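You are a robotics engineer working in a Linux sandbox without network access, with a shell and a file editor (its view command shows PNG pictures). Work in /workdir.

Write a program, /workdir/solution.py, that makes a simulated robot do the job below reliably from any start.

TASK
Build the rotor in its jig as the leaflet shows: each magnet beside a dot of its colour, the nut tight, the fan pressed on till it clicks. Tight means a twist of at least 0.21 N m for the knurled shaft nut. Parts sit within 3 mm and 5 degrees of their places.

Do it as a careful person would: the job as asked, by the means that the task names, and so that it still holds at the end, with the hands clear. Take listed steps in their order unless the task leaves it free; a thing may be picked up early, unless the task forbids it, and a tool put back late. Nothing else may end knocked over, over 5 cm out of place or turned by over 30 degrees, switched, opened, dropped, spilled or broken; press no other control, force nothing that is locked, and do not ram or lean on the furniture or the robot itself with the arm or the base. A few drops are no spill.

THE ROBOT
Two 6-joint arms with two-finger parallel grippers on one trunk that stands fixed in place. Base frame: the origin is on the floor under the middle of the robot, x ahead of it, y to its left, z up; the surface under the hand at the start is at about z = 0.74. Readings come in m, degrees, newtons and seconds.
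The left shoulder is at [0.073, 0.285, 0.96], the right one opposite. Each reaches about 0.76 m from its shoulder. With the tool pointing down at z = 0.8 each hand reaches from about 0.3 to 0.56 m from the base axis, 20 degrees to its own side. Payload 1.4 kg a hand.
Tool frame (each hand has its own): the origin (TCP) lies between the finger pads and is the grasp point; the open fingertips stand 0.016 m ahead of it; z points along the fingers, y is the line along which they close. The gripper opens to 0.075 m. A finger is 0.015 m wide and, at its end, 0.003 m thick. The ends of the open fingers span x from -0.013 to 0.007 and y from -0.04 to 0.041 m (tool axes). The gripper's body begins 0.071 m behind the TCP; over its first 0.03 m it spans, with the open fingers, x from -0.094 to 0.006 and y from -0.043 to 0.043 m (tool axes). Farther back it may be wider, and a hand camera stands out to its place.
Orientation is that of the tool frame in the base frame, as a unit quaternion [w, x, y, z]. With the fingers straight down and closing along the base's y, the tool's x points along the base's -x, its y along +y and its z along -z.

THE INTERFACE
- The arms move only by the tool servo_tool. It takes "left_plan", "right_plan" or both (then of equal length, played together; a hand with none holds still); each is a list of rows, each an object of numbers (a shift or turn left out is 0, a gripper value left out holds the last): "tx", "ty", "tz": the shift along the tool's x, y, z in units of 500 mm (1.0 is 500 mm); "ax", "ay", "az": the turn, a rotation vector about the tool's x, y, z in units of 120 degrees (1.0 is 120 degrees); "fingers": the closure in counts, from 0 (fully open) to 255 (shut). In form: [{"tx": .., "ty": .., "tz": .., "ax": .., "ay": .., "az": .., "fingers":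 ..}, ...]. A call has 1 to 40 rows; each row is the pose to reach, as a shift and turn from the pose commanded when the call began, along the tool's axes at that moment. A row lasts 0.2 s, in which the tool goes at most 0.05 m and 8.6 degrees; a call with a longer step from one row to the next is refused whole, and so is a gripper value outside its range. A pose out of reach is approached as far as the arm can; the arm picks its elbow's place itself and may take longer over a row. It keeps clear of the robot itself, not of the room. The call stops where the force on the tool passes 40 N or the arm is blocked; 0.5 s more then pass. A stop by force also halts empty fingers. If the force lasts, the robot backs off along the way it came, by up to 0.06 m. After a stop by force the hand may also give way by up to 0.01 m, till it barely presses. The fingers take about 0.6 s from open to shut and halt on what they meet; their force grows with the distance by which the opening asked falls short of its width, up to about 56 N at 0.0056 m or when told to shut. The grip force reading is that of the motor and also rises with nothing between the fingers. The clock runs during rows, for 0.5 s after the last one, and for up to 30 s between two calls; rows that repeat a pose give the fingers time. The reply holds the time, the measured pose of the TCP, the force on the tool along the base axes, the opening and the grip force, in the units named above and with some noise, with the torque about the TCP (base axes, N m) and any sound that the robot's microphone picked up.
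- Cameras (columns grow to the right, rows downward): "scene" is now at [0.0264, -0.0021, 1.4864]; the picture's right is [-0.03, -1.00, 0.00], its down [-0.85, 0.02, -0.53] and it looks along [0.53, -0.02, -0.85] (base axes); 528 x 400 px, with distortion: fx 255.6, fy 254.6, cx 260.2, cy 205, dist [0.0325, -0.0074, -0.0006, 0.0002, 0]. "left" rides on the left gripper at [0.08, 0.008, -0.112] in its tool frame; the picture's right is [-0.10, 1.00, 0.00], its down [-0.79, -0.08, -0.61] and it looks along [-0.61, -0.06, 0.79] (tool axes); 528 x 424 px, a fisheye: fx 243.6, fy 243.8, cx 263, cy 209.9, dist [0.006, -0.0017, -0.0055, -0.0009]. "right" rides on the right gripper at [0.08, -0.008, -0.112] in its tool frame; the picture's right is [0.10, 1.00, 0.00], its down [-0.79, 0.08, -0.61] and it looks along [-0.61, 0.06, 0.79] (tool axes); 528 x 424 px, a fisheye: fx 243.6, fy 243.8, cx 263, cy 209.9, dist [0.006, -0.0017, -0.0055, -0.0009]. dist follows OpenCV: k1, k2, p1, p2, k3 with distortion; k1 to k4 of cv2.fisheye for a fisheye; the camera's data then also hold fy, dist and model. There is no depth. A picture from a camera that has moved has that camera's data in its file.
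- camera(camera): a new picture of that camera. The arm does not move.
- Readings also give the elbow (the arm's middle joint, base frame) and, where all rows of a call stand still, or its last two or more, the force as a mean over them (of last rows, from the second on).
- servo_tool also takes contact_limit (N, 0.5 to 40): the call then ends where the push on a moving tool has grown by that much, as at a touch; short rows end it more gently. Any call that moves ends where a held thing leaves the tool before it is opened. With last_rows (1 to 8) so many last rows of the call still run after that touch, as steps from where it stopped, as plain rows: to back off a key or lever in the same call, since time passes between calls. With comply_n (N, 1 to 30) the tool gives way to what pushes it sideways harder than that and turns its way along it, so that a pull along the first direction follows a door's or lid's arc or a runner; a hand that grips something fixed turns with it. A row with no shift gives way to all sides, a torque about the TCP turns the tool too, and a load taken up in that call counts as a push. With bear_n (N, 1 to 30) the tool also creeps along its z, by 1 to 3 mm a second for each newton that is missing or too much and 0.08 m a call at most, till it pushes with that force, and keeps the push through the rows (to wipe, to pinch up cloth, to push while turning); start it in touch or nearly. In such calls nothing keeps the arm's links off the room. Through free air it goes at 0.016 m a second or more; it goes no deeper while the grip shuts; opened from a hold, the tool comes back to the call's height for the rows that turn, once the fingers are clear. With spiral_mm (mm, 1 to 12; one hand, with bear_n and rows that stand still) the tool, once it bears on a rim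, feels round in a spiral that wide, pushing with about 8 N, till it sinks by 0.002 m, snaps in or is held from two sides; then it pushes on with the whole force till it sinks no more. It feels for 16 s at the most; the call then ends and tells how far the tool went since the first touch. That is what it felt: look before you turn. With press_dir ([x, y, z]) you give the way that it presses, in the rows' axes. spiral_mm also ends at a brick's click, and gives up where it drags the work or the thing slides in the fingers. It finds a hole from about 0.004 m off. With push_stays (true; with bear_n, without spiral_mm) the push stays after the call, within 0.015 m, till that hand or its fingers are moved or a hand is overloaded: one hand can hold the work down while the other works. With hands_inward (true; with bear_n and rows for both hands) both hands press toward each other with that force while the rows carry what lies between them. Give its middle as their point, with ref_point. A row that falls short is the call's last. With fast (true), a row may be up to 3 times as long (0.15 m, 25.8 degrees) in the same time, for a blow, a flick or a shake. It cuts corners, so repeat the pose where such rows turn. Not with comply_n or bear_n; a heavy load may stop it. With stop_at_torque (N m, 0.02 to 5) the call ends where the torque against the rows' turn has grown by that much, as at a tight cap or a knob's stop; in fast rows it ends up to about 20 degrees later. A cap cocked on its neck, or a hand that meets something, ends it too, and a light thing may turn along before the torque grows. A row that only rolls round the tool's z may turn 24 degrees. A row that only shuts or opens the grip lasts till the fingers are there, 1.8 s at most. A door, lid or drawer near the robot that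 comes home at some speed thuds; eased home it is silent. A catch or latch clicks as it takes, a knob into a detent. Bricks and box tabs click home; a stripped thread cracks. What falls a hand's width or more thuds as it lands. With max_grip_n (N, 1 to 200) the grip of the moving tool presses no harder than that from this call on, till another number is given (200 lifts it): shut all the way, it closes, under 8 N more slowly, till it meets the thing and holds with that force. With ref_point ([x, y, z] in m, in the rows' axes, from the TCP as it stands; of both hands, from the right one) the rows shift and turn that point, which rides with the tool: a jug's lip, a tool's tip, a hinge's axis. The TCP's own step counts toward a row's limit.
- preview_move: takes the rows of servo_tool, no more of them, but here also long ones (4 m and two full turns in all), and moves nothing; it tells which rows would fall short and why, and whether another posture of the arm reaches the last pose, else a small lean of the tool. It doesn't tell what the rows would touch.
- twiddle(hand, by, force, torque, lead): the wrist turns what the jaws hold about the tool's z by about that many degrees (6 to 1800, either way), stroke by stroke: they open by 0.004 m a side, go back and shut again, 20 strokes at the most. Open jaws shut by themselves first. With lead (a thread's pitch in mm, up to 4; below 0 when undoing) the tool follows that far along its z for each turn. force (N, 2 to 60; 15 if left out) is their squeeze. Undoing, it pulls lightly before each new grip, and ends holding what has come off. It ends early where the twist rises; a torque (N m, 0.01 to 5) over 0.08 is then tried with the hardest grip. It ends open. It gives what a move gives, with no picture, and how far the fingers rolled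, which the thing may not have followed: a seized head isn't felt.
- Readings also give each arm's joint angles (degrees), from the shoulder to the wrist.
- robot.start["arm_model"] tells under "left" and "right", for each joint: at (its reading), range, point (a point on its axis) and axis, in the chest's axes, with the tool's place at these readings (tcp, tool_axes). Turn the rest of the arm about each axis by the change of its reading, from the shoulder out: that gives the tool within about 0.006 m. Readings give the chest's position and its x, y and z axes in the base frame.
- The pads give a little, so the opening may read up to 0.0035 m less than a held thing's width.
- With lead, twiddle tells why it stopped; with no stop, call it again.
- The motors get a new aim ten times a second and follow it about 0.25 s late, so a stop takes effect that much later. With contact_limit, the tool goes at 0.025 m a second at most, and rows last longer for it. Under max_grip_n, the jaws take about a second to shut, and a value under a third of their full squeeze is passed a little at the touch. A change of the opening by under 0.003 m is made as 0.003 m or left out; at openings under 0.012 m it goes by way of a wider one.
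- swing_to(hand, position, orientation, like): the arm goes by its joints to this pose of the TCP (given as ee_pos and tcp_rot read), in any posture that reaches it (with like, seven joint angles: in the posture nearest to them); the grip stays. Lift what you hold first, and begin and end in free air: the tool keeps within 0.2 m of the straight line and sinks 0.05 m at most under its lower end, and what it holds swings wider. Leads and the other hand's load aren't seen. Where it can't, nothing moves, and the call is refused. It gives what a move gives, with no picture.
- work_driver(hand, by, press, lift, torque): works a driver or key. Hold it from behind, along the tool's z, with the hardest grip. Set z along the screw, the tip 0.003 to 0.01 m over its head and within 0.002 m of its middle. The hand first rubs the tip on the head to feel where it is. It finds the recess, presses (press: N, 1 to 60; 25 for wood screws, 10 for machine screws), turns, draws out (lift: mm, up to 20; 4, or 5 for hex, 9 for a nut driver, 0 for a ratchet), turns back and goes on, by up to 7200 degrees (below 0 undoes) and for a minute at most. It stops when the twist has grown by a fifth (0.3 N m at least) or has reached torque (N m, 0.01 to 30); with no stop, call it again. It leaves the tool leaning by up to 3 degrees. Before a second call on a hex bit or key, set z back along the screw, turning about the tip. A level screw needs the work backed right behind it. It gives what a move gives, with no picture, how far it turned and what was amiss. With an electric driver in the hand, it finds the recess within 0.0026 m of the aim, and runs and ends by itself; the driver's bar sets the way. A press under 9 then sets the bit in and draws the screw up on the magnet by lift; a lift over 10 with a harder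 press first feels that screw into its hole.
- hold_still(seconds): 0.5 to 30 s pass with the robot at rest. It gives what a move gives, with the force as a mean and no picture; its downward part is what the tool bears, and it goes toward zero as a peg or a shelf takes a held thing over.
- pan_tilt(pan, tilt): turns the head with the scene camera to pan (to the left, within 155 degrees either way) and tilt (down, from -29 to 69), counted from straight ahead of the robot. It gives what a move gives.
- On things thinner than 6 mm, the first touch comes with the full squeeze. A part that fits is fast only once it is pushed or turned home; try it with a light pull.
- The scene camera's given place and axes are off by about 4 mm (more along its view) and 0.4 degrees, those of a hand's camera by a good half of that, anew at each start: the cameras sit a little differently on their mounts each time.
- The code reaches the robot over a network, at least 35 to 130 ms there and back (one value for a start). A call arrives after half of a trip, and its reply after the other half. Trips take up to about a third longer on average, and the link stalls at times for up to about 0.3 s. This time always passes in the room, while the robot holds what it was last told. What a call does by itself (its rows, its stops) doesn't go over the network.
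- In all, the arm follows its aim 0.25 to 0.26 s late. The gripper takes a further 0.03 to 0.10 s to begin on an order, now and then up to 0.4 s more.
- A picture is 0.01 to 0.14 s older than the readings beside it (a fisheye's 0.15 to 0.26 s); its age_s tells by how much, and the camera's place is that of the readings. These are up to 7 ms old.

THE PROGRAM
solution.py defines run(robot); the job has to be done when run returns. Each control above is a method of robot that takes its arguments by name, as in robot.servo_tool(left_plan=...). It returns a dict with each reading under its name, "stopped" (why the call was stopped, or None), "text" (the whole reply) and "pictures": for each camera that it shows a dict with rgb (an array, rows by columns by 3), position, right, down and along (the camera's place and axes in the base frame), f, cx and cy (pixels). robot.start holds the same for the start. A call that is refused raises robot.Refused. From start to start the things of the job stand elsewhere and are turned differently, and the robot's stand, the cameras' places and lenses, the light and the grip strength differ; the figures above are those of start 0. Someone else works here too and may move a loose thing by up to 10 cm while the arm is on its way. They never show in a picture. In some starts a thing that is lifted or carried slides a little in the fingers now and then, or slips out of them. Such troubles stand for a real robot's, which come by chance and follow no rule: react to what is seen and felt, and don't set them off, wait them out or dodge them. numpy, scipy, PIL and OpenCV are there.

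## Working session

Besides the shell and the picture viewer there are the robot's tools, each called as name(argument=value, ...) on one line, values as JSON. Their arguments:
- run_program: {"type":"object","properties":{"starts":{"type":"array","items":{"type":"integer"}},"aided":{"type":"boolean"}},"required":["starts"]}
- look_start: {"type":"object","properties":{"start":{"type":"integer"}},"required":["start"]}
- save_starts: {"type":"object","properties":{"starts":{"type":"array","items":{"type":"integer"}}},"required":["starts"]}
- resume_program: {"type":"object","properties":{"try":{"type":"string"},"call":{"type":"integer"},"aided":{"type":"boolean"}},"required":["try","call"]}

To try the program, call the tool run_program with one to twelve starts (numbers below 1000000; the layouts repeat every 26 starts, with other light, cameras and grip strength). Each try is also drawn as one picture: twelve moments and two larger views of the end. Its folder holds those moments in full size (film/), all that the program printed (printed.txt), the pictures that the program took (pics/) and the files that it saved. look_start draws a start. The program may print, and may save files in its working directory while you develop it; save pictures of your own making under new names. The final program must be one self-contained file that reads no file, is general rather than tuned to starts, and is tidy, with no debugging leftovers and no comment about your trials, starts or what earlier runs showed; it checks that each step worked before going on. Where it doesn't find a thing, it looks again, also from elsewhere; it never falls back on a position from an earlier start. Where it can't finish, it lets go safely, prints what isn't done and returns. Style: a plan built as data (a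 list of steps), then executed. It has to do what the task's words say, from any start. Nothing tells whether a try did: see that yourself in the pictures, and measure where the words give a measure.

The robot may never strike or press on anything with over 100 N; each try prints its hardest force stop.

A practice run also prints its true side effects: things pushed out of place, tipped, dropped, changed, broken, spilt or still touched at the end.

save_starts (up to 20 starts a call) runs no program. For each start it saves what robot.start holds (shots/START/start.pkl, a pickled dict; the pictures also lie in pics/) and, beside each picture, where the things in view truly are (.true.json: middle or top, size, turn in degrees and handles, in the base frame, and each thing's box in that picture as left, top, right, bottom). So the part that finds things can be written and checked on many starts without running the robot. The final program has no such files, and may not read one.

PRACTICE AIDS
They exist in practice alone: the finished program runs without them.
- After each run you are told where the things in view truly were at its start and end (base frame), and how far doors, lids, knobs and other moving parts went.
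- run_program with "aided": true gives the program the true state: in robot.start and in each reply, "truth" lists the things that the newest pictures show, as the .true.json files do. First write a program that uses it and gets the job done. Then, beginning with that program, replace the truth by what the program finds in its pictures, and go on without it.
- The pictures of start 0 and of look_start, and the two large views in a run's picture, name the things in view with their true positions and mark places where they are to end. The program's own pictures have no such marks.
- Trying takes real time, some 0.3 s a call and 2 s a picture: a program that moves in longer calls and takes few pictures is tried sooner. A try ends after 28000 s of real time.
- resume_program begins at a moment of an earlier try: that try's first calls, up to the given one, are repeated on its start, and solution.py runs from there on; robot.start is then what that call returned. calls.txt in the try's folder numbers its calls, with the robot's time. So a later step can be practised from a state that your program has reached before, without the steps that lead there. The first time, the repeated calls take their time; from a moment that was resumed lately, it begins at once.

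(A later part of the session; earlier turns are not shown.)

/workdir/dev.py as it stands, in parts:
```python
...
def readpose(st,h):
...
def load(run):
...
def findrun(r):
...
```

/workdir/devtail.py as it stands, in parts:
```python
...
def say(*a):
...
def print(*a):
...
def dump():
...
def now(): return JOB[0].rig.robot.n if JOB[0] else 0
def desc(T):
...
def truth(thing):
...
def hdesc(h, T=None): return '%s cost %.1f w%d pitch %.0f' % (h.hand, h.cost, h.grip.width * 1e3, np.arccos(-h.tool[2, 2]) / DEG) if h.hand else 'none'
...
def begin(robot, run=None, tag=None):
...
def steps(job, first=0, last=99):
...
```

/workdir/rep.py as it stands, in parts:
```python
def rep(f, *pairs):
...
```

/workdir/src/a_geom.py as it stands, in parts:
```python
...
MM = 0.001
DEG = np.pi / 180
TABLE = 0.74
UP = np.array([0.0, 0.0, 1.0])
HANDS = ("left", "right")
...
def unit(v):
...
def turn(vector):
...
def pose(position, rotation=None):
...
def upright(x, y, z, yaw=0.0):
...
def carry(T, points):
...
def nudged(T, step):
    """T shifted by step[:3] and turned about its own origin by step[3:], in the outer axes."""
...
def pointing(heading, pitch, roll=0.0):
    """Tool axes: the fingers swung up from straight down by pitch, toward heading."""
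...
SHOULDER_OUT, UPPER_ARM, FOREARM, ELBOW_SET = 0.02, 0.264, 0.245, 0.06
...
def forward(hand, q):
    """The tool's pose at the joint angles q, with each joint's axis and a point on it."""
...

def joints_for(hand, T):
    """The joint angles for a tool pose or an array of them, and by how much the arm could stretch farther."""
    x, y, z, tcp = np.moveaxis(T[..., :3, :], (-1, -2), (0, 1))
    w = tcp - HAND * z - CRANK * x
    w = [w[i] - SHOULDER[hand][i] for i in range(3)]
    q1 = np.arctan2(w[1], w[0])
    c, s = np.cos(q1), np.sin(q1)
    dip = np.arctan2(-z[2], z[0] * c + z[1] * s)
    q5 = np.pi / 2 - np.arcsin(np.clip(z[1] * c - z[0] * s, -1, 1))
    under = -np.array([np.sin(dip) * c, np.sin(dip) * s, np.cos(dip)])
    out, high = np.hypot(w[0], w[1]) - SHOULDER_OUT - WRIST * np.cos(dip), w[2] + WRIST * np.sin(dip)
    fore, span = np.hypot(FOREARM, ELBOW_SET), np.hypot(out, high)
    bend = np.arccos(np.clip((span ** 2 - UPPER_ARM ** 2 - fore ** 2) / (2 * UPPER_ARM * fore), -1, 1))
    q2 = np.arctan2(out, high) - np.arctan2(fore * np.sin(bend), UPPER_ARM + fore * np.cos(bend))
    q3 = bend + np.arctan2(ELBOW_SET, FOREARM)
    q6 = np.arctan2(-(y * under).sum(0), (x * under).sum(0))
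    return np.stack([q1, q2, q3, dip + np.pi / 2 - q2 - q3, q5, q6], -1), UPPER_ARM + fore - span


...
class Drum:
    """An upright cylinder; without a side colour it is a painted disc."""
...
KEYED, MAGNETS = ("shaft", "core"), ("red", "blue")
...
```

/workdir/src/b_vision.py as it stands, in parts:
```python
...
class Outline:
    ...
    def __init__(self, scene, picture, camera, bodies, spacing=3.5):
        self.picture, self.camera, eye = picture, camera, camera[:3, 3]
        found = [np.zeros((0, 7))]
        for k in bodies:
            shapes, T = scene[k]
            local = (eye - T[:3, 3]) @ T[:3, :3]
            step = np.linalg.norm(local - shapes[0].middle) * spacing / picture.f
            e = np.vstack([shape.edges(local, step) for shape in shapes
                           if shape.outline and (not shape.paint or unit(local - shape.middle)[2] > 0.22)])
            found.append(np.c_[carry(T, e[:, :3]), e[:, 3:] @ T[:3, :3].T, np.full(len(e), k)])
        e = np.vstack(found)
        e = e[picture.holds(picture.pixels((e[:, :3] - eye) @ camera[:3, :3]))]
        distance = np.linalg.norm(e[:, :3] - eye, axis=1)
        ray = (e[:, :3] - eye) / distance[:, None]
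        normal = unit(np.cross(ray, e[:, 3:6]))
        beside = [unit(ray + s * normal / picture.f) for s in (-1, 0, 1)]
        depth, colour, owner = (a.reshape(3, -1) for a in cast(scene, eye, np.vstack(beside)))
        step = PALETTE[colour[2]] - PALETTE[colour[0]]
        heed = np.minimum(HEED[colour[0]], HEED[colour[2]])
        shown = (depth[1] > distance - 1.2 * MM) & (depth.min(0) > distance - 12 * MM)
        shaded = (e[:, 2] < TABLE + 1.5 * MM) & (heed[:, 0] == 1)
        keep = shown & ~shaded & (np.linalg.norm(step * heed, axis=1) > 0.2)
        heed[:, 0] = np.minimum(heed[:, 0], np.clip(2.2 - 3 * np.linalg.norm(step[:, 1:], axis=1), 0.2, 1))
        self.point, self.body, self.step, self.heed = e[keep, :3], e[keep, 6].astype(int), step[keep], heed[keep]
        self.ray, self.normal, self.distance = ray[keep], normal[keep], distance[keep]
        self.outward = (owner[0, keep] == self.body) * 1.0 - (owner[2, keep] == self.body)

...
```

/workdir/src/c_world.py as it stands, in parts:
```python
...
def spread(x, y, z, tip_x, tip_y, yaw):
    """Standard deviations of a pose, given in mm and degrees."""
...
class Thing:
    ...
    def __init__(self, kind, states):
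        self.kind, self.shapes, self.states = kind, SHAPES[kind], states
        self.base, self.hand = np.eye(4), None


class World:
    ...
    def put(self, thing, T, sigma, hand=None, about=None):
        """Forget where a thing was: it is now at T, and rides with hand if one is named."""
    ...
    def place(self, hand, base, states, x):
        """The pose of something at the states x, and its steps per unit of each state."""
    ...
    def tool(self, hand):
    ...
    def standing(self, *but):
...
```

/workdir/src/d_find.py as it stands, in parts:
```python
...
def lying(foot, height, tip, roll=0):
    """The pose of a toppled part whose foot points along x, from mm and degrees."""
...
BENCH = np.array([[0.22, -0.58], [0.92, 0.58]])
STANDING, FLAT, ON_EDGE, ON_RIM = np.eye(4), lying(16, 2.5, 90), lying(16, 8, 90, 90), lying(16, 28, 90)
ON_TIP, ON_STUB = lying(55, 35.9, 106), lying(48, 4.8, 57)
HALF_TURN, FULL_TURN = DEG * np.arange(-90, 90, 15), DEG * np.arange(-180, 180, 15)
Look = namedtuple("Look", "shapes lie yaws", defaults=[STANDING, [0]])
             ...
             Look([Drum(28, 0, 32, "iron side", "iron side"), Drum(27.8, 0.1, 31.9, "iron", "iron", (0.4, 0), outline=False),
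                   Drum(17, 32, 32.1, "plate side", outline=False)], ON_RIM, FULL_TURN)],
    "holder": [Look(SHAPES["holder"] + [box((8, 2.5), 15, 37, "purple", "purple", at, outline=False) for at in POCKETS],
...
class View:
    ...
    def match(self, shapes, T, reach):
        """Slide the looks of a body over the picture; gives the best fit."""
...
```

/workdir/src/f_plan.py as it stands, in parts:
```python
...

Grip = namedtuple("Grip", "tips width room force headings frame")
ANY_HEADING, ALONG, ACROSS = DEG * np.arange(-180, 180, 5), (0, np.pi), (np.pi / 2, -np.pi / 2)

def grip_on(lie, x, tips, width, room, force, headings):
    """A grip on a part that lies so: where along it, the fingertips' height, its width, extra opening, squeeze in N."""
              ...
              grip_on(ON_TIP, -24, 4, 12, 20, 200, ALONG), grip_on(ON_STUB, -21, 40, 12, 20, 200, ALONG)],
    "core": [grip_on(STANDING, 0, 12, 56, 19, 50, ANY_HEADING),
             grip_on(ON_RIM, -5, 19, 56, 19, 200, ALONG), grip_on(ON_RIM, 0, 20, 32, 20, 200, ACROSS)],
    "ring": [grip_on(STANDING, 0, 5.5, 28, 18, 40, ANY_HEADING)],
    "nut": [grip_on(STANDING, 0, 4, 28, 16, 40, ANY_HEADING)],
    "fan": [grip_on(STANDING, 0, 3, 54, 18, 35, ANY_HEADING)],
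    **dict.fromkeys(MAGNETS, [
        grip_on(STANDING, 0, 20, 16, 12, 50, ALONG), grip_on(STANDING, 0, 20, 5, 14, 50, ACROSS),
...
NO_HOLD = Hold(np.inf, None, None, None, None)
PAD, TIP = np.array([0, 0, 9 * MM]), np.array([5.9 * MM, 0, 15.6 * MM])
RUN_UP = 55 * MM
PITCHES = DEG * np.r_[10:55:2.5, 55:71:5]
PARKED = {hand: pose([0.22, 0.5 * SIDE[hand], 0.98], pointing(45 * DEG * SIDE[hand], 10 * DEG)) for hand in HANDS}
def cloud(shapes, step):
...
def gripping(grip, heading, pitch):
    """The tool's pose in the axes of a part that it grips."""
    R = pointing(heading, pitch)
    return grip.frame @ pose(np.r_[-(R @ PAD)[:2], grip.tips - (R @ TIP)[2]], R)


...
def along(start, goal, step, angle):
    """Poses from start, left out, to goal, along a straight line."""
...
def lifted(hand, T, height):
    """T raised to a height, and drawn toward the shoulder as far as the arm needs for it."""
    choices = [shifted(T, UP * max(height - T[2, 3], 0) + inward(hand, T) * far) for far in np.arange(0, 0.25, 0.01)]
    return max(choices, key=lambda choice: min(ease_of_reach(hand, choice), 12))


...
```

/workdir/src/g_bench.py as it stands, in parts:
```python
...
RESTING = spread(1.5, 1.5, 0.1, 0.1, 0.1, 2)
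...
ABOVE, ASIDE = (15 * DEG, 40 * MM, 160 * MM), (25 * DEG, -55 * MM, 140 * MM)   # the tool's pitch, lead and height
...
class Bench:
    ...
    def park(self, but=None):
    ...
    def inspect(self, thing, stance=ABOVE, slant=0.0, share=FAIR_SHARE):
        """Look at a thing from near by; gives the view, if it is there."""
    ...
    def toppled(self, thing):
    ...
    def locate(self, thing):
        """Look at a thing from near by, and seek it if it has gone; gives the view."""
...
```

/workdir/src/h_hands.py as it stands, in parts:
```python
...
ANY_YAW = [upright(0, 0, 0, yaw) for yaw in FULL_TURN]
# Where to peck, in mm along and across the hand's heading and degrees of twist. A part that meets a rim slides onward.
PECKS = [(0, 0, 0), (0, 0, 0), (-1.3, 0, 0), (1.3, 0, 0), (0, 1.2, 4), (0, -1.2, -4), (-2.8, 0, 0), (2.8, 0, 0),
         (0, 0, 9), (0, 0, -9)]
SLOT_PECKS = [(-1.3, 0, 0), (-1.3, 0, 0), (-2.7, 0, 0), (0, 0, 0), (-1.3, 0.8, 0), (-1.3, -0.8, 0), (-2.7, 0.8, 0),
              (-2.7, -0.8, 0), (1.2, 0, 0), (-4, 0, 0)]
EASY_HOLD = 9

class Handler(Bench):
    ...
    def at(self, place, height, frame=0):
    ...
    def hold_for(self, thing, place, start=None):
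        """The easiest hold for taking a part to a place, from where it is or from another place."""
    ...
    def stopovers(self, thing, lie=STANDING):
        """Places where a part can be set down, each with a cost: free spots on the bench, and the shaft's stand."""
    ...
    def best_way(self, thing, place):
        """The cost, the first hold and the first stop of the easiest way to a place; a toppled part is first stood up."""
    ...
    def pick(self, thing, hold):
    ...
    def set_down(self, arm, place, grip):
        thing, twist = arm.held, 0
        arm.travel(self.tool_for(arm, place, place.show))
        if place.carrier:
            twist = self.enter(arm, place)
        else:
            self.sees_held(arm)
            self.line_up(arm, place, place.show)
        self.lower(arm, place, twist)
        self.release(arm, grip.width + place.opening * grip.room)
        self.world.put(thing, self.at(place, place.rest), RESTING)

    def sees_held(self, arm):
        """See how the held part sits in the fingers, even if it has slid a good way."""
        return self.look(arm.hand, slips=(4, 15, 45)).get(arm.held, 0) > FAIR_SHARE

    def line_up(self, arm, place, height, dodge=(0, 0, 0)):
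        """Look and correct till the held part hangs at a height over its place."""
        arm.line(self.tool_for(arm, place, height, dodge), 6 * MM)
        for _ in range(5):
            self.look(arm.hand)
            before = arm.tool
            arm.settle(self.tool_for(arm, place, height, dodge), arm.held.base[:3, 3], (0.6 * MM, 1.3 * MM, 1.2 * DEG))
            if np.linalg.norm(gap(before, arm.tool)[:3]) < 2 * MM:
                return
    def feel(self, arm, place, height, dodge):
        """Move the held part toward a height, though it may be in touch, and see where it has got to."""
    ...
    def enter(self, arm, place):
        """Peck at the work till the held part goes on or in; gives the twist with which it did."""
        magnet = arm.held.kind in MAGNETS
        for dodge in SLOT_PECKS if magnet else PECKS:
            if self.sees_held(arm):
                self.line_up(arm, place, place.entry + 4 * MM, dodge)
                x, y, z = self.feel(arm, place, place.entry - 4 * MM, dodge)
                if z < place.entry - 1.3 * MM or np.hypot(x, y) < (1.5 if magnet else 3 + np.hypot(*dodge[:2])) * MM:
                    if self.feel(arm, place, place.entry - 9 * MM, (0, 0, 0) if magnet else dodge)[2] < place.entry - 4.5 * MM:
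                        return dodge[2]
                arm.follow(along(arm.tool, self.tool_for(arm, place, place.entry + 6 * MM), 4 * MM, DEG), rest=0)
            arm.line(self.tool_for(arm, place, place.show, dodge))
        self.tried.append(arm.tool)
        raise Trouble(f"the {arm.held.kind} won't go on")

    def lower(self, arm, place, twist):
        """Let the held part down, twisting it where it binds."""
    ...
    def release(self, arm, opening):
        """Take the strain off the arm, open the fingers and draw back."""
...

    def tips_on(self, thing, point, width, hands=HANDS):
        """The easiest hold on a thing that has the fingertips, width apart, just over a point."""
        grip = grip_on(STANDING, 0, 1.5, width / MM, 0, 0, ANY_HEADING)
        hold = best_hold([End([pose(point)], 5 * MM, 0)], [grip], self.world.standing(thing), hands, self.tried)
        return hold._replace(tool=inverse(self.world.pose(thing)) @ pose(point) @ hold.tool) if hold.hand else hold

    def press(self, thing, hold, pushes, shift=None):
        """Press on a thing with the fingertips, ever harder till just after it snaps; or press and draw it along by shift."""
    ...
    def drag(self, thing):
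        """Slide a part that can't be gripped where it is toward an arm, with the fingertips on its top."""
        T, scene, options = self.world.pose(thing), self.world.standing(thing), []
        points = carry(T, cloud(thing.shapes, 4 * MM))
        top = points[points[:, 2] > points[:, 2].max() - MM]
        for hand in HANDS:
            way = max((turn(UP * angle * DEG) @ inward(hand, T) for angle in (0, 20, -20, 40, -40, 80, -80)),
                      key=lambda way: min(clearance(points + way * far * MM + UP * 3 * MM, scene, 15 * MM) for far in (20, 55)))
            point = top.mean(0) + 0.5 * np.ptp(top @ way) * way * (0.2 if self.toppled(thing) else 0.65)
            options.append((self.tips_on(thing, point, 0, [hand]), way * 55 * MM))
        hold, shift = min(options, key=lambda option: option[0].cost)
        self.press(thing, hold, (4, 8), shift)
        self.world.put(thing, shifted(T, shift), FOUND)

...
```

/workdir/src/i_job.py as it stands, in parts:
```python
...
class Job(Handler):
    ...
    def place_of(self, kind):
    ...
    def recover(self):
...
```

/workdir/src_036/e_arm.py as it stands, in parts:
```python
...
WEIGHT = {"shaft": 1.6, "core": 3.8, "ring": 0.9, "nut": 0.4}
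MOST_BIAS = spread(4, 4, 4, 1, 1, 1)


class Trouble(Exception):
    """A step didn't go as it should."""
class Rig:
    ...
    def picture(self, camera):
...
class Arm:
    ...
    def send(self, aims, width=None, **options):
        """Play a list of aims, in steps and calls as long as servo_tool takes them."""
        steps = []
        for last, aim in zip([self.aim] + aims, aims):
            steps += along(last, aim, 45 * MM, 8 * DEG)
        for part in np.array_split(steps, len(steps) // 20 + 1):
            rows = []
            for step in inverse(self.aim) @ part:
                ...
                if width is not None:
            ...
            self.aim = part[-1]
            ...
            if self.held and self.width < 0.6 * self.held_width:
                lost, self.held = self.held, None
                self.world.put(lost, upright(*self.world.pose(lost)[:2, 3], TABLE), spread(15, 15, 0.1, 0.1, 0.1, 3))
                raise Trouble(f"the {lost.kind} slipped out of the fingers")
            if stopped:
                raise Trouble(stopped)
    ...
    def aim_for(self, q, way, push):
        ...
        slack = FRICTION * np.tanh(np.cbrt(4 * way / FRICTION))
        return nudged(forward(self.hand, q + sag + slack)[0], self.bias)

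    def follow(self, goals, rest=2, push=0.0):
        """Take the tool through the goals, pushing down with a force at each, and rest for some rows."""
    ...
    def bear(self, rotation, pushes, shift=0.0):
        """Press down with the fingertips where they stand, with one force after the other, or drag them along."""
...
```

View /workdir/runs/037_start1/film.png

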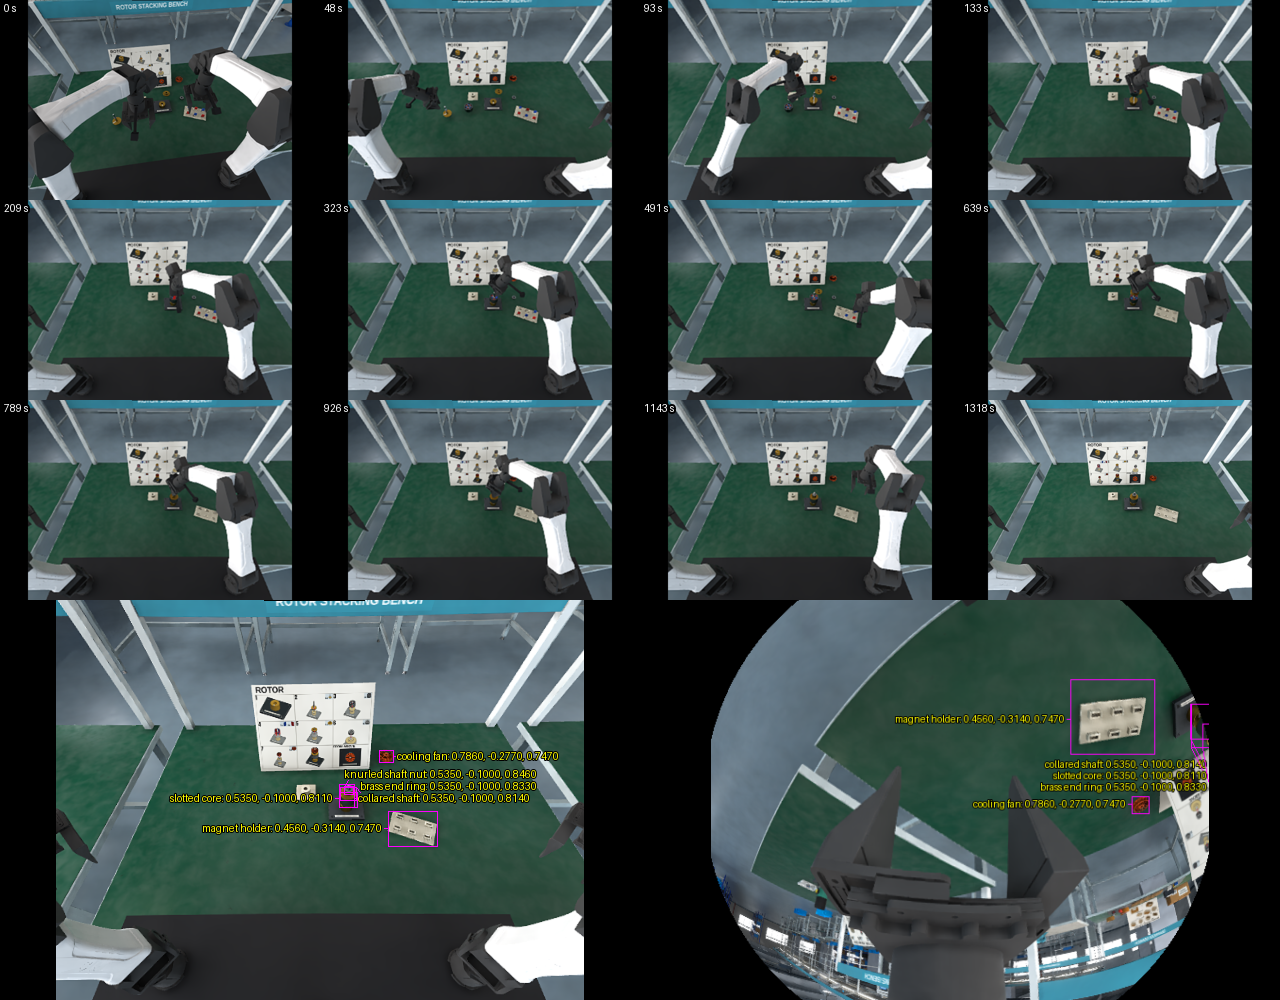

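```bash
cd /workdir && cat > t46.py <<'EOF'
# t46 run a b hand: joint angles and aims
from dev import *
run=findrun(sys.argv[1]);a,b=int(sys.argv[2]),int(sys.argv[3]);h=sys.argv[4]
for e in load(run):
    if e[0]=='call' and a<=e[1]<=b and e[2]!='camera':
        r=e[4];T=readpose(r,h)
        print(e[1],e[2],len(e[3].get(h+'_plan',[])),np.array(r[h+'_joint angles']),(T[:3,3]-UP*TABLE)*1e3,'pitch %.0f'%(np.arccos(-T[2,2])/DEG),'F',r[h+'_force'],[l[:150] for l in r['text'].split('\n') if 'reach' in l])
    if e[0]=='aim' and a<=e[1]<=b: q,s=joints_for(e[2],e[3]);print('      aim',q/DEG,'slack %.1f'%(s*1e3))
EOF
python3 t46.py 037_start1 783 803 right; python3 t46.py 037_start1 821 826 right;  python3 t46.py 037_start1 841 844 right
```

```text
783 servo_tool 1 [ 2.3 66.   0.  19.7 75.9 90.6 -4.1] [ 595.  -283.8  164.1] pitch 19 F [-1.2, -0.1, -0.2] []
      aim [ 2.37 69.17 13.76 81.24 90.91 -3.6 ] slack -0.0
785 servo_tool 1 [ 2.3 68.1  0.  15.7 79.9 90.6 -3.8] [ 587.4 -283.3  161.9] pitch 16 F [0.9, 0.4, 0.9] []
      aim [ 2.37 69.17 13.76 81.24 90.91 -3.6 ] slack -0.0
786 servo_tool 8 [ 2.9 88.3  0.   0.7 44.2 92.6 -2.8] [ 732.2 -275.2   95.3] pitch 47 F [0.0, 0.9, 1.4] []
      aim [ 2.84 62.04 62.93 -2.92 92.74 -2.73] slack 46.8
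788 servo_tool 1 [ 2.9 88.4  0.   1.  43.5 92.6 -2.8] [ 733.8 -275.3   95.1] pitch 47 F [-0.7, 0.0, 0.8] []
      aim [ 2.84 62.04 62.93 -2.92 92.74 -2.73] slack 46.8
789 servo_tool 10 [ 3.  82.4  0.   1.3 51.4 92.7 -2.8] [ 716.4 -275.4  140.3] pitch 45 F [0.2, -0.5, -1.8] []
      aim [ 3.04 62.31 41.67 29.15 92.94 -2.59] slack 15.2
790 servo_tool 1 [ 3.  82.4  0.   1.3 51.4 92.7 -2.8] [ 716.5 -275.4  140.6] pitch 45 F [-0.2, -0.4, -1.4] []
      aim [ 3.04 62.31 41.67 29.15 92.94 -2.59] slack 15.2
791 servo_tool 2 [ 3.1 77.9  0.   1.3 56.2 92.8 -2.7] [ 704.4 -275.2  178.1] pitch 45 F [0.5, -0.1, -1.4] []
      aim [ 3.07 59.02 39.17 36.27 92.94 -2.51] slack 12.6
792 servo_tool 9 [19.5 72.8  0.   3.1 83.4 91.  -3.3] [ 570.  -124.7  175.9] pitch 21 F [-2.4, -0.2, -2.1] []
793 servo_tool 1 [19.6 72.8  0.   2.7 83.  91.  -3.3] [ 571.9 -123.7  178.4] pitch 22 F [1.7, 0.4, 0.3] []
      aim [19.54 62.71 23.72 72.86 90.97 -3.39] slack 1.9
794 swing_to 0 [19.6 73.   0.   1.8 82.6 91.  -3.3] [ 575.  -122.3  180.1] pitch 22 F [0.2, 0.1, -0.1] []
795 servo_tool 9 [19.6 72.6  0.   1.3 83.6 90.9 -3.4] [ 572.4 -123.4  185.7] pitch 22 F [1.5, 1.1, 1.2] ['right hand out of reach, approached as far as the arm can: row 2 (row 2: joint 3 at its end (1 is at the shoulder); short by 0.008 m and 0.0 degrees)']
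      aim [19.62 46.13 45.93 65.72 91.11 -3.24] slack 20.2
796 servo_tool 4 [19.8 70.3  0.   7.7 81.6 90.9 -3.4] [ 568.4 -122.7  178.2] pitch 20 F [-0.6, -1.4, -1.9] ["right hand out of reach, approached as far as the arm can: row 1 (row 1: the arm can't take that pose from this posture; short by 0.017 m and 2.0 degr"]
      aim [23.74 39.25 51.52 73.13 90.34 -4.38] slack 27.8
798 servo_tool 11 [19.5 69.7  0.   9.2 80.  90.9 -3.4] [ 572.4 -123.7  177.7] pitch 21 F [0.1, -0.2, 1.2] ["right hand out of reach, approached as far as the arm can: row 1 (row 1: the arm can't take that pose from this posture; short by 0.034 m and 3.0 degr"]
799 servo_tool 11 [-7.  78.8  0.   1.1 89.3 89.8  1.4] [ 568.1 -360.6  129.1] pitch 11 F [-0.9, 0.6, 0.3] []
800 servo_tool 1 [-7.  78.8  0.   1.1 89.3 89.8  1.4] [ 568.1 -360.6  129.1] pitch 11 F [-0.3, -0.2, 0.2] []
      aim [-6.99 66.23 26.8  76.07 89.82  1.44] slack 3.3
801 swing_to 0 [-7.  78.   0.   2.3 88.  89.8  1.4] [ 571.8 -361.1  131. ] pitch 12 F [3.2, -1.0, 1.4] []
802 servo_tool 10 [-7.1 51.1  0.  44.  74.  89.8  1.4] [ 533.6 -357.1  179.3] pitch 11 F [-3.4, 0.2, 0.5] []
      aim [-7.09 51.57 43.01 74.89 89.66  1.17] slack 16.7
803 servo_tool 8 [24.  29.3  0.  84.4 40.8 90.6 -3.5] [ 483.3 -116.6  170.7] pitch 26 F [2.6, 1.3, 0.2] []
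      aim [23.74 28.87 84.64 39.28 91.01 -4.35] slack 95.6
821 servo_tool 3 [ 0.8 81.4  0.  34.5  8.  82.5 -9.9] [ 762.6 -275.5   37.2] pitch 56 F [-6.1, 0.5, 1.7] []
      aim [  0.81  81.71  34.25   7.7   81.95 -10.28] slack 8.2
823 servo_tool 6 [ 0.8 82.   0.  33.3  8.4 82.5 -9.8] [ 763.4 -276.    36.6] pitch 56 F [2.9, 0.0, 2.7] []
      aim [ 0.83 82.49 33.08 11.85 82.55 -9.9 ] slack 7.3
824 servo_tool 6 [ 0.8 82.2  0.  32.9  9.8 82.3 -9.8] [ 760.7 -275.5   33.8] pitch 55 F [-2.8, -0.1, 7.4] []
      aim [ 0.77 83.   33.19 14.72 82.64 -9.89] slack 7.4
825 servo_tool 14 [  0.7  64.2   0.   72.3 -10.1  82.2 -10.1] [ 696.9 -277.7   21.5] pitch 54 F [4.8, -0.3, 0.9] []
      aim [  0.62  64.04  72.85  -6.66  82.27 -10.17] slack 67.1
826 servo_tool 6 [  0.7  63.5   0.   75.7 -15.4  82.2 -10.1] [ 696.6 -277.7   22.1] pitch 57 F [-2.9, 0.1, 0.1] []
      aim [  0.68  63.44  75.89 -15.52  82.32  -9.97] slack 74.0
841 servo_tool 6 [  4.5  84.3   0.   28.3  12.2 102.    3.9] [ 762.1 -276.9   36.2] pitch 56 F [-4.5, 0.5, 2.9] []
      aim [  4.35  84.69  28.5   14.58 101.77   3.74] slack 4.3
842 servo_tool 6 [  4.5  82.1   0.   33.5   8.9 101.9   4. ] [ 759.3 -276.8   34. ] pitch 56 F [0.7, 0.2, 6.9] []
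      aim [  4.39  83.11  33.53  14.6  101.52   3.81] slack 7.7
843 servo_tool 14 [  4.5  75.6   0.   48.1   2.8 102.3   4. ] [ 737.6 -279.3   23. ] pitch 54 F [-0.9, 0.0, 0.4] []
844 servo_tool 1 [  4.5  75.6   0.   47.9   2.9 102.3   4. ] [ 738.6 -279.1   24.5] pitch 55 F [-5.6, -0.7, 1.2] []
      aim [  4.45  75.55  48.24   2.73 102.11   4.  ] slack 23.2
```

```bash
cd /workdir && grep -l "held thing left" runs/*/trace.txt | while read f; do echo "== $f"; grep -n -B2 -A40 "held thing left" $f | grep -E "held thing left|attached|TRUE" | cut -c1-200 | awk '/held thing left/{print; c=0; next} /attached/{if(c<1)print; next} {if(c++<1)print}' | sed -E 's/F \[.*\] w/w/' ; done | head -70
```

```text
== runs/031_start0/trace.txt
466: #583 servo_tool r  w 0.0 g 43.2 ['stopped in row 4 (right hand): the held thing left the tool; the commanded pose is now the measured one']
467:!! screw the nut tight: stopped in row 4 (right hand): the held thing left the tool; the commanded pose is now the measured one
471-rests nut True (-0.1 0.1 100.1) tilt -0.1,-0.0 yaw -0.0 TRUE (535 -100 100) tilt 0 yaw 177
486: #617 servo_tool r  w 0.0 g 43.0 ['stopped in row 4 (right hand): the held thing left the tool; the commanded pose is now the measured one']
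487:!! screw the nut tight: stopped in row 4 (right hand): the held thing left the tool; the commanded pose is now the measured one
491-rests nut True (-0.2 0.3 100.1) tilt -0.2,0.0 yaw -0.0 TRUE (535 -100 100) tilt 0 yaw 176
506: #649 servo_tool r  w 0.0 g 43.4 ['stopped in row 5 (right hand): the held thing left the tool; the commanded pose is now the measured one']
507:!! screw the nut tight: stopped in row 5 (right hand): the held thing left the tool; the commanded pose is now the measured one
511-rests nut True (-0.1 0.2 100.1) tilt -0.0,0.0 yaw 0.0 TRUE (535 -100 100) tilt 0 yaw 175
521: #675 servo_tool r  w 0.0 g 43.7 ['stopped in row 4 (right hand): the held thing left the tool; the commanded pose is now the measured one']
522:!! screw the nut tight: stopped in row 4 (right hand): the held thing left the tool; the commanded pose is now the measured one
526-rests nut True (-0.0 0.2 100.2) tilt -0.1,-0.0 yaw -0.0 TRUE (535 -100 100) tilt 0 yaw 175
546: #715 servo_tool r  w 0.0 g 43.3 ['stopped in row 5 (right hand): the held thing left the tool; the commanded pose is now the measured one']
547:!! screw the nut tight: stopped in row 5 (right hand): the held thing left the tool; the commanded pose is now the measured one
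551-rests nut True (-0.1 0.2 100.1) tilt -0.1,0.0 yaw 0.0 TRUE (535 -100 100) tilt 0 yaw 173
== runs/033_start18/trace.txt
367-attached red (430.2 -225.0 -0.0) tilt 0.2,0.1 yaw 31.4 TRUE (433 -227 0) tilt 0 yaw 31
368: #543 servo_tool l  w 0.0 g 38.7 ['stopped in row 6 (left hand): the held thing left the tool; the commanded pose is now the measured one']
== runs/033_start3/trace.txt
71-attached core (430.4 13.4 -0.2) tilt 0.2,0.1 yaw -117.6 TRUE (430 9 0) tilt 0 yaw 243
72: #110 servo_tool l  w 6.9 g 0.0 ['heard: thud', 'stopped in row 1 (left hand): the held thing left the tool; the commanded pose is now the measured one']
77-rests core False (-106.4 -41.3 -2.3) tilt -0.7,-0.4 yaw -0.6 TRUE (625 -39 -2) tilt 90 yaw 100
== runs/036_start18/trace.txt
118-attached blue (420.1 -52.0 5.0) tilt -0.0,0.1 yaw -24.2 TRUE (424 -56 5) tilt 0 yaw -25
119: #161 servo_tool l  w 0.0 g 34.8 ['stopped in row 2 (left hand): the held thing left the tool; the commanded pose is now the measured one']
126-located holder (441.7 -61.9 0.1) tilt -0.1,0.3 yaw -114.7 TRUE (446 -66 0) tilt 0 yaw -25 
== runs/036_start5/trace.txt
342-attached ring (479.5 42.7 -0.1) tilt 0.1,0.1 yaw -0.3 TRUE (482 43 0) tilt 0 yaw -77
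343: #449 servo_tool r  w 0.0 g 34.4 ['heard: thud', 'stopped in row 4 (right hand): the held thing left the tool; the commanded pose is now the measured one']
348-rests ring False (42.0 -148.8 0.4) tilt 0.2,0.3 yaw 176.7 TRUE (486 47 0) tilt 0 yaw -78
== runs/036_start6/trace.txt
570-attached nut (628.1 -65.0 -0.3) tilt 0.5,-0.1 yaw 1.5 TRUE (625 -64 0) tilt 0 yaw 46
571: #844 servo_tool r  w 0.0 g 12.4 ['heard: thud', 'stopped in row 4 (right hand): the held thing left the tool; the commanded pose is now the measured on
576-rests nut False (-55.8 106.0 -0.8) tilt 0.4,0.4 yaw -171.6 TRUE (638 -55 0) tilt 0 yaw 51
== runs/036_start9/trace.txt
307-attached nut (506.8 -179.3 -0.2) tilt 0.1,0.1 yaw 0.4 TRUE (511 -173 0) tilt 0 yaw -33
308: #373 servo_tool r  w 14.2 g 0.0 ['stopped in row 6 (right hand): the held thing left the tool; the commanded pose is now the measured one']
313-rests nut False (15.3 173.9 -0.8) tilt 0.3,0.2 yaw -177.7 TRUE (518 -177 0) tilt 0 yaw -31
326: #390 servo_tool r  w 14.5 g 0.0 ['stopped in row 6 (right hand): the held thing left the tool; the commanded pose is now the measured one']
331-rests nut False (8.4 177.5 -0.9) tilt 0.3,0.3 yaw -177.6 TRUE (520 -173 0) tilt 0 yaw -34
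== runs/037_start2/trace.txt
329-attached blue (502.6 -51.3 5.0) tilt 0.3,0.5 yaw 34.5 TRUE (501 -47 5) tilt 0 yaw 35
330: #496 servo_tool l  w 0.0 g 34.3 ['stopped in row 4 (left hand): the held thing left the tool; the commanded pose is now the measured one']
337-located holder (455.8 -27.0 0.0) tilt -0.0,0.1 yaw -55.4 TRUE (454 -22 0) tilt 0 yaw 35 
441: #646 servo_tool l  w 0.0 g 21.7 ['heard: thud', 'stopped in row 5 (left hand): the held thing left the tool; the commanded pose is now the measured one']
446-rests ring False [-56.3  57.3   0.3] TRUE (503 218 0) tilt 180 yaw 246
== runs/037_start9/trace.txt
289-attached ring (640.7 2.0 -0.3) tilt 0.0,0.1 yaw -0.3 TRUE (643 9 0) tilt 0 yaw 37
290: #362 servo_tool r  w 0.6 g 0.0 ['stopped in row 6 (right hand): the held thing left the tool; the commanded pose is now the measured one']
295-rests ring False [111.3  12.7   0.3] TRUE (643 8 0) tilt 0 yaw 38
```

```bash
cd /workdir && python3 - <<'EOF'
import glob,re,numpy as np
rows={}
for f in sorted(glob.glob('runs/037*/trace.txt')):
    step=0
    for l in open(f):
        m=re.match(r'==== step (\d+)',l)
        if m: step=int(m[1])
        m=re.match(r'   feel ([\d.]+) \((.*?)\) -> \[(.*?)\]',l)
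        if m and m[1] in('78.0','120.5','28.5'):
            v=np.array(m[3].split(),float)
            k='mag' if 3<=step<=8 else step
            if k=='mag':
                a=np.pi+(step-3)*np.pi/3;r=v[0]*np.cos(a)+v[1]*np.sin(a)
            else: r=np.hypot(*v[:2])
            rows.setdefault(k,[]).append((round(r,1),v[2]-float(m[1])))
for k,v in rows.items():
    v=np.array(v);ok=v[:,1]<4.5;print(k,len(v),'in:',np.sort(v[ok,0])[[0,1,-3,-2,-1]],'not in:',v[~ok].round(1).tolist())
EOF
grep -c "feel" runs/037*/trace.txt; for s in 1 2 9 10 12; do echo step $s; for f in runs/037*/trace.txt; do awk -v s=$s '/==== step/{on=($3==s)} on&&/feel (125.5|33.5)/{n++} END{printf "%d ", n}' $f; done; echo; done
```

```text
1 17 in: [0.2 0.4 1.9 1.9 2.2] not in: [[3.3, 9.0], [6.6, 7.4], [5.5, 9.2], [2.7, 9.8], [4.4, 9.6]]
2 12 in: [0.1 0.2 1.1 1.5 1.5] not in: []
mag 77 in: [-4.2 -2.7  0.9  0.9  4.6] not in: [[-4.3, 7.1], [-0.1, 8.3], [-0.3, 7.5], [1.5, 6.9], [0.7, 6.8], [2.1, 7.6], [1.6, 7.5]]
9 10 in: [0.6 0.9 1.8 1.8 2.4] not in: []
10 10 in: [0.2 0.5 1.2 1.5 1.8] not in: []
12 10 in: [0.1 0.5 1.4 1.5 2.3] not in: [[2.1, 7.7]]
runs/037_start1/trace.txt:54
runs/037_start11/trace.txt:41
runs/037_start12/trace.txt:42
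runs/037_start13/trace.txt:47
runs/037_start14/trace.txt:43
runs/037_start15/trace.txt:48
runs/037_start18/trace.txt:45
runs/037_start2/trace.txt:61
runs/037_start3/trace.txt:52
runs/037_start6/trace.txt:40
runs/037_start7/trace.txt:28
runs/037_start9/trace.txt:47
step 1
1 1 1 3 1 1 1 1 4 1 2 1 
step 2
1 1 1 1 1 1 1 1 1 1 1 1 
step 9
1 1 1 1 1 1 1 0 1 1 0 1 
step 10
1 1 1 1 1 1 1 0 1 1 0 1 
step 12
0 1 1 1 2 1 1 0 1 1 0 1 
```

```bash
cd /workdir && cp -r src src_037 && python3 - <<'EOF'
from rep import rep
rep('a_geom.py',
'''def joints_for(hand, T):
''','''def joints_for(hand, T, least_bend=0.0):
''',
'''(2 * UPPER_ARM * fore), -1, 1))''','''(2 * UPPER_ARM * fore), -1, np.cos(least_bend)))''')
rep('b_vision.py','''unit(local - shape.middle)[2] > 0.22)''','''abs(unit(local - shape.middle)[2]) > 0.22)''')
rep('c_world.py','''        self.base, self.hand = np.eye(4), None
''','''        self.base, self.hand, self.lost = np.eye(4), None, False
''')
rep('e_arm.py',
'''MOST_BIAS = spread(4, 4, 4, 1, 1, 1)
''','''MOST_BIAS = spread(4, 4, 4, 1, 1, 1)
LEAST_BEND = 10 * DEG   # a straighter elbow may flip over and stick
''',
'''        return nudged(forward(self.hand, q + sag + slack)[0], self.bias)
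''','''        aim = nudged(forward(self.hand, q + sag + slack)[0], self.bias)
        return forward(self.hand, joints_for(self.hand, aim, LEAST_BEND)[0])[0]
''',
'''                lost, self.held = self.held, None
                self.world.put(lost, upright(*self.world.pose(lost)[:2, 3], TABLE), spread(15, 15, 0.1, 0.1, 0.1, 3))
                raise Trouble(f"the {lost.kind} slipped out of the fingers")
''','''                thing, self.held, thing.lost = self.held, None, True
                self.world.put(thing, upright(*self.world.pose(thing)[:2, 3], TABLE), spread(15, 15, 0.1, 0.1, 0.1, 3))
                raise Trouble(f"the {thing.kind} slipped out of the fingers")
''')
rep('d_find.py',
'''STANDING, FLAT, ON_EDGE, ON_RIM = np.eye(4), lying(16, 2.5, 90), lying(16, 8, 90, 90), lying(16, 28, 90)
ON_TIP, ON_STUB = lying(55, 35.9, 106), lying(48, 4.8, 57)
''','''STANDING, FLAT, ON_EDGE = np.eye(4), lying(16, 2.5, 90), lying(16, 8, 90, 90)
ON_TIP, ON_STUB = lying(55, 35.9, 106), lying(48, 4.8, 57)
ON_RIM = {"core": lying(16, 28, 90), "ring": lying(2, 27, 90), "nut": lying(6, 14, 90), "fan": lying(7.5, 27, 90)}
OVERTURNED = {"core": lying(0, 32, 180), "ring": lying(0, 13, 180), "fan": lying(0, 15, 180)}
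''',
'''Drum(17, 32, 32.1, "plate side", outline=False)], ON_RIM, FULL_TURN)],''','''Drum(17, 32, 32.1, "plate side", outline=False)], ON_RIM["core"], FULL_TURN)],''')
rep('f_plan.py',
'''Grip = namedtuple("Grip", "tips width room force headings frame")
''','''PAD, TIP = np.array([0, 0, 9 * MM]), np.array([5.9 * MM, 0, 15.6 * MM])
Grip = namedtuple("Grip", "tips width room force headings frame point roll", defaults=[PAD, 0.0])
''',
'''PAD, TIP = np.array([0, 0, 9 * MM]), np.array([5.9 * MM, 0, 15.6 * MM])
RUN_UP''','''RUN_UP''',
'''    "core": [grip_on(STANDING, 0, 12, 56, 19, 50, ANY_HEADING),
             grip_on(ON_RIM, -5, 19, 56, 19, 200, ALONG), grip_on(ON_RIM, 0, 20, 32, 20, 200, ACROSS)],
    "ring": [grip_on(STANDING, 0, 5.5, 28, 18, 40, ANY_HEADING)],
    "nut": [grip_on(STANDING, 0, 4, 28, 16, 40, ANY_HEADING)],
    "fan": [grip_on(STANDING, 0, 3, 54, 18, 35, ANY_HEADING)],
''','''    "core": [grip_on(STANDING, 0, 12, 56, 19, 50, ANY_HEADING), grip_on(OVERTURNED["core"], 0, 8, 56, 19, 200, ANY_HEADING),
             grip_on(ON_RIM["core"], -5, 19, 56, 19, 200, ALONG), grip_on(ON_RIM["core"], 0, 20, 32, 20, 200, ACROSS)],
    "ring": [grip_on(STANDING, 0, 5.5, 28, 18, 40, ANY_HEADING), grip_on(OVERTURNED["ring"], 0, 3, 54, 18, 40, ANY_HEADING)],
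    "nut": [grip_on(STANDING, 0, 4, 28, 16, 40, ANY_HEADING),
            grip_on(ON_RIM["nut"], -4.5, 5, 28, 16, 40, ALONG), grip_on(ON_RIM["nut"], 0, 10, 12, 16, 40, ACROSS)],
    "fan": [grip_on(STANDING, 0, 3, 54, 18, 35, ANY_HEADING), grip_on(OVERTURNED["fan"], 0, 2, 54, 18, 35, ANY_HEADING),
            grip_on(ON_RIM["fan"], -3, 18, 54, 18, 35, ALONG), grip_on(ON_RIM["fan"], 0, 30, 15, 16, 35, ACROSS)],
''',
'''    R = pointing(heading, pitch)
    return grip.frame @ pose(np.r_[-(R @ PAD)[:2], grip.tips - (R @ TIP)[2]], R)
''','''    R = pointing(heading, pitch, grip.roll)
    return grip.frame @ pose(np.r_[-(R @ grip.point)[:2], grip.tips - (R @ TIP)[2]], R)
''',
'''np.arange(0, 0.25, 0.01)''','''np.arange(0, 0.4, 0.01)''')
rep('h_hands.py',
'''# Where to peck, in mm along and across the hand's heading and degrees of twist. A part that meets a rim slides onward.
''','''# Where to peck, in mm along and across the hand's heading and degrees of twist.
''',
'''SLOT_PECKS = [(-1.3, 0, 0), (-1.3, 0, 0), (-2.7, 0, 0), (0, 0, 0), (-1.3, 0.8, 0), (-1.3, -0.8, 0), (-2.7, 0.8, 0),
              (-2.7, -0.8, 0), (1.2, 0, 0), (-4, 0, 0)]
''','''SLOT_PECKS = [(0, 0, 0), (0, 0, 0), (1.2, 0, 0), (-1.3, 0, 0), (0, 0.9, 0), (0, -0.9, 0), (-2.6, 0, 0), (2.4, 0, 0),
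              (-1.3, 0.9, 0), (-1.3, -0.9, 0)]
''',
'''        magnet = arm.held.kind in MAGNETS
        for dodge in SLOT_PECKS if magnet else PECKS:
            if self.sees_held(arm):
                self.line_up(arm, place, place.entry + 4 * MM, dodge)
                x, y, z = self.feel(arm, place, place.entry - 4 * MM, dodge)
                if z < place.entry - 1.3 * MM or np.hypot(x, y) < (1.5 if magnet else 3 + np.hypot(*dodge[:2])) * MM:
                    if self.feel(arm, place, place.entry - 9 * MM, (0, 0, 0) if magnet else dodge)[2] < place.entry - 4.5 * MM:
                        return dodge[2]
''','''        magnet, seat = arm.held.kind in MAGNETS, place.frames[0][:2, 3]
        short = 0.14 * (np.arccos(-arm.tool[2, 2]) / DEG - 30)   # in a flat hand a magnet slides onward when it meets the rim
        for dodge in np.subtract(SLOT_PECKS, (short, 0, 0)) if magnet else PECKS:
            if self.sees_held(arm):
                self.line_up(arm, place, place.entry + 4 * MM, dodge)
                x, y, z = self.feel(arm, place, place.entry - 4 * MM, dodge)
                if z < place.entry - 1.3 * MM or np.hypot(x, y) < (1.5 if magnet else 3 + np.hypot(*dodge[:2])) * MM:
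                    x, y, z = self.feel(arm, place, place.entry - 9 * MM, (-short, 0, 0) if magnet else dodge)
                    if z < place.entry - 4.5 * MM and np.hypot(*seat + [x, y]) < np.hypot(*seat) + 3.5 * MM:
                        return dodge[2]
''',
'''    def tips_on(self, thing, point, width, hands=HANDS):
        """The easiest hold on a thing that has the fingertips, width apart, just over a point."""
        grip = grip_on(STANDING, 0, 1.5, width / MM, 0, 0, ANY_HEADING)
''','''    def tips_on(self, thing, point, width, hands=HANDS, roll=0.0):
        """The easiest hold on a thing that has the fingertips, width apart, just over a point; if rolled, their corner."""
        grip = grip_on(STANDING, 0, 1.5 + 2 * abs(roll), width / MM, 0, 0, ANY_HEADING)
        grip = grip._replace(point=TIP - [0, np.sign(roll) * 2.8 * MM, 0], roll=roll)
''',
'''        """Slide a part that can't be gripped where it is toward an arm, with the fingertips on its top."""
        T, scene, options = self.world.pose(thing), self.world.standing(thing), []
        points = carry(T, cloud(thing.shapes, 4 * MM))
        top = points[points[:, 2] > points[:, 2].max() - MM]
''','''        """Draw a part that can't be gripped where it is into the open, with the fingertips in its bore or behind it."""
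        T, scene, options = self.world.pose(thing), self.world.standing(thing), []
        points = carry(T, cloud(thing.shapes, 4 * MM))
        low, high = points.min(0), points.max(0)
''',
'''            point = top.mean(0) + 0.5 * np.ptp(top @ way) * way * (0.2 if self.toppled(thing) else 0.65)
            options.append((self.tips_on(thing, point, 0, [hand]), way * 55 * MM))
        hold, shift = min(options, key=lambda option: option[0].cost)
        self.press(thing, hold, (4, 8), shift)
''','''            if thing.kind in ON_RIM and abs(T[2, 2]) > 0.7:
                point = np.r_[T[:2, 3], high[2]] - way * MM
            else:
                point = np.r_[(low + high)[:2] / 2, low[2]] - way * (np.ptp(points @ way) + high[2] - low[2] + 10 * MM) / 2
            options += [(self.tips_on(thing, point, 0, [hand], roll * DEG), way * 55 * MM) for roll in (0, 60, -60)]
        hold, shift = min(options, key=lambda option: option[0].cost)
        self.press(thing, hold, (3, 6), shift)
''',
'''        self.lower(arm, place, twist)
        self.release(arm, grip.width + place.opening * grip.room)
        self.world.put(thing, self.at(place, place.rest), RESTING)
''','''        self.lower(arm, place, twist)
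        if thing.kind == "ring" and abs(place.frames[0][2, 2]) < 0.5:
            self.roll_over(arm)
        self.release(arm, grip.width + place.opening * grip.room)
        self.world.put(thing, self.at(place, place.rest), RESTING)

    def roll_over(self, arm):
        """Lean a part that can't stand on its rim toward its foot: pressed to the bench, it turns between slack fingers."""
        arm.grip(0, 10)
        pad, foot = carry(arm.tool, PAD), -self.world.pose(arm.held)[:3, 2]
        rotation = turn(0.4 * np.cross(UP, arm.tool[:3, 2])) @ arm.tool[:3, :3]
        pad += (pad[2] - TABLE) * (np.sin(45 * DEG) * foot + (np.cos(45 * DEG) - 1) * UP)
        arm.bear(arm.tool[:3, :3], np.linspace(0, 5, 4))
        arm.follow(along(arm.tool, pose(pad - rotation @ PAD, rotation), 2.5 * MM, 3 * DEG), push=5)
        arm.held.lost = True
''')
EOF
grep -n "lie_of\|look.lie" src/*.py; cat > x2.py <<'EOF'

def topple(job, thing, lie):
    ways = [(h.cost, h, stop) for c, stop in job.stopovers(thing, lie) for h in [job.hold_for(thing, stop)]]
    cost, hold, stop = min(ways, key=lambda w: w[0])
    say('topple', thing.kind, hdesc(hold))
    arm = job.pick(thing, hold)
    job.set_down(arm, stop._replace(frames=[stop.frames[hold.picks[1]]]), hold.grip)
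    for stance, slant in ((ABOVE, 0), (ABOVE, -40 * DEG), (ABOVE, 40 * DEG), (ASIDE, 0)): job.inspect(thing, stance, slant)
    say('PIC', thing.kind, now(), desc(job.world.pose(thing)), truth(thing))
def run(robot):
    try:
        job = begin(robot); steps(job, 0, 1)
        fan = job.part['fan']
        if job.world.pose(fan)[0, 3] > 0.76:
            job.locate(fan); job.drag(fan); job.locate(fan); job.best_way(fan, job.place_of('fan'))
        else:
            for kind in ('fan', 'core', 'nut'):
                try:
                    thing = job.part[kind]; job.locate(thing); job.tried.clear()
                    topple(job, thing, ON_RIM[kind])
                    if kind != 'nut': topple(job, thing, OVERTURNED[kind])
                except Trouble as t: print(kind, t); job.recover()
                except Exception: print(traceback.format_exc())
            job.park(); job.rig.picture('scene')
    except Exception: print(traceback.format_exc())
    dump()
EOF
./build.sh x2.py
```

```text
src/d_find.py:116:                fit = max((self.match(look.shapes, upright(*self.ground[v, u], TABLE, yaw) @ look.lie, half + 6)
src/h_hands.py:56:    def lie_of(self, thing):
src/h_hands.py:58:        return min((look.lie for look in LOOKS[thing.kind]), key=lambda lie: tilt_of(T @ inverse(lie)))
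src/h_hands.py:76:        lie = self.lie_of(thing)
src/h_hands.py:265:                places = [(cost + 40 * (look.lie is not STANDING), place._replace(frames=[frame]))
src/h_hands.py:267:                          for cost, place in self.stopovers(arm.held, look.lie) for frame in place.frames]
1937 solution.py
```

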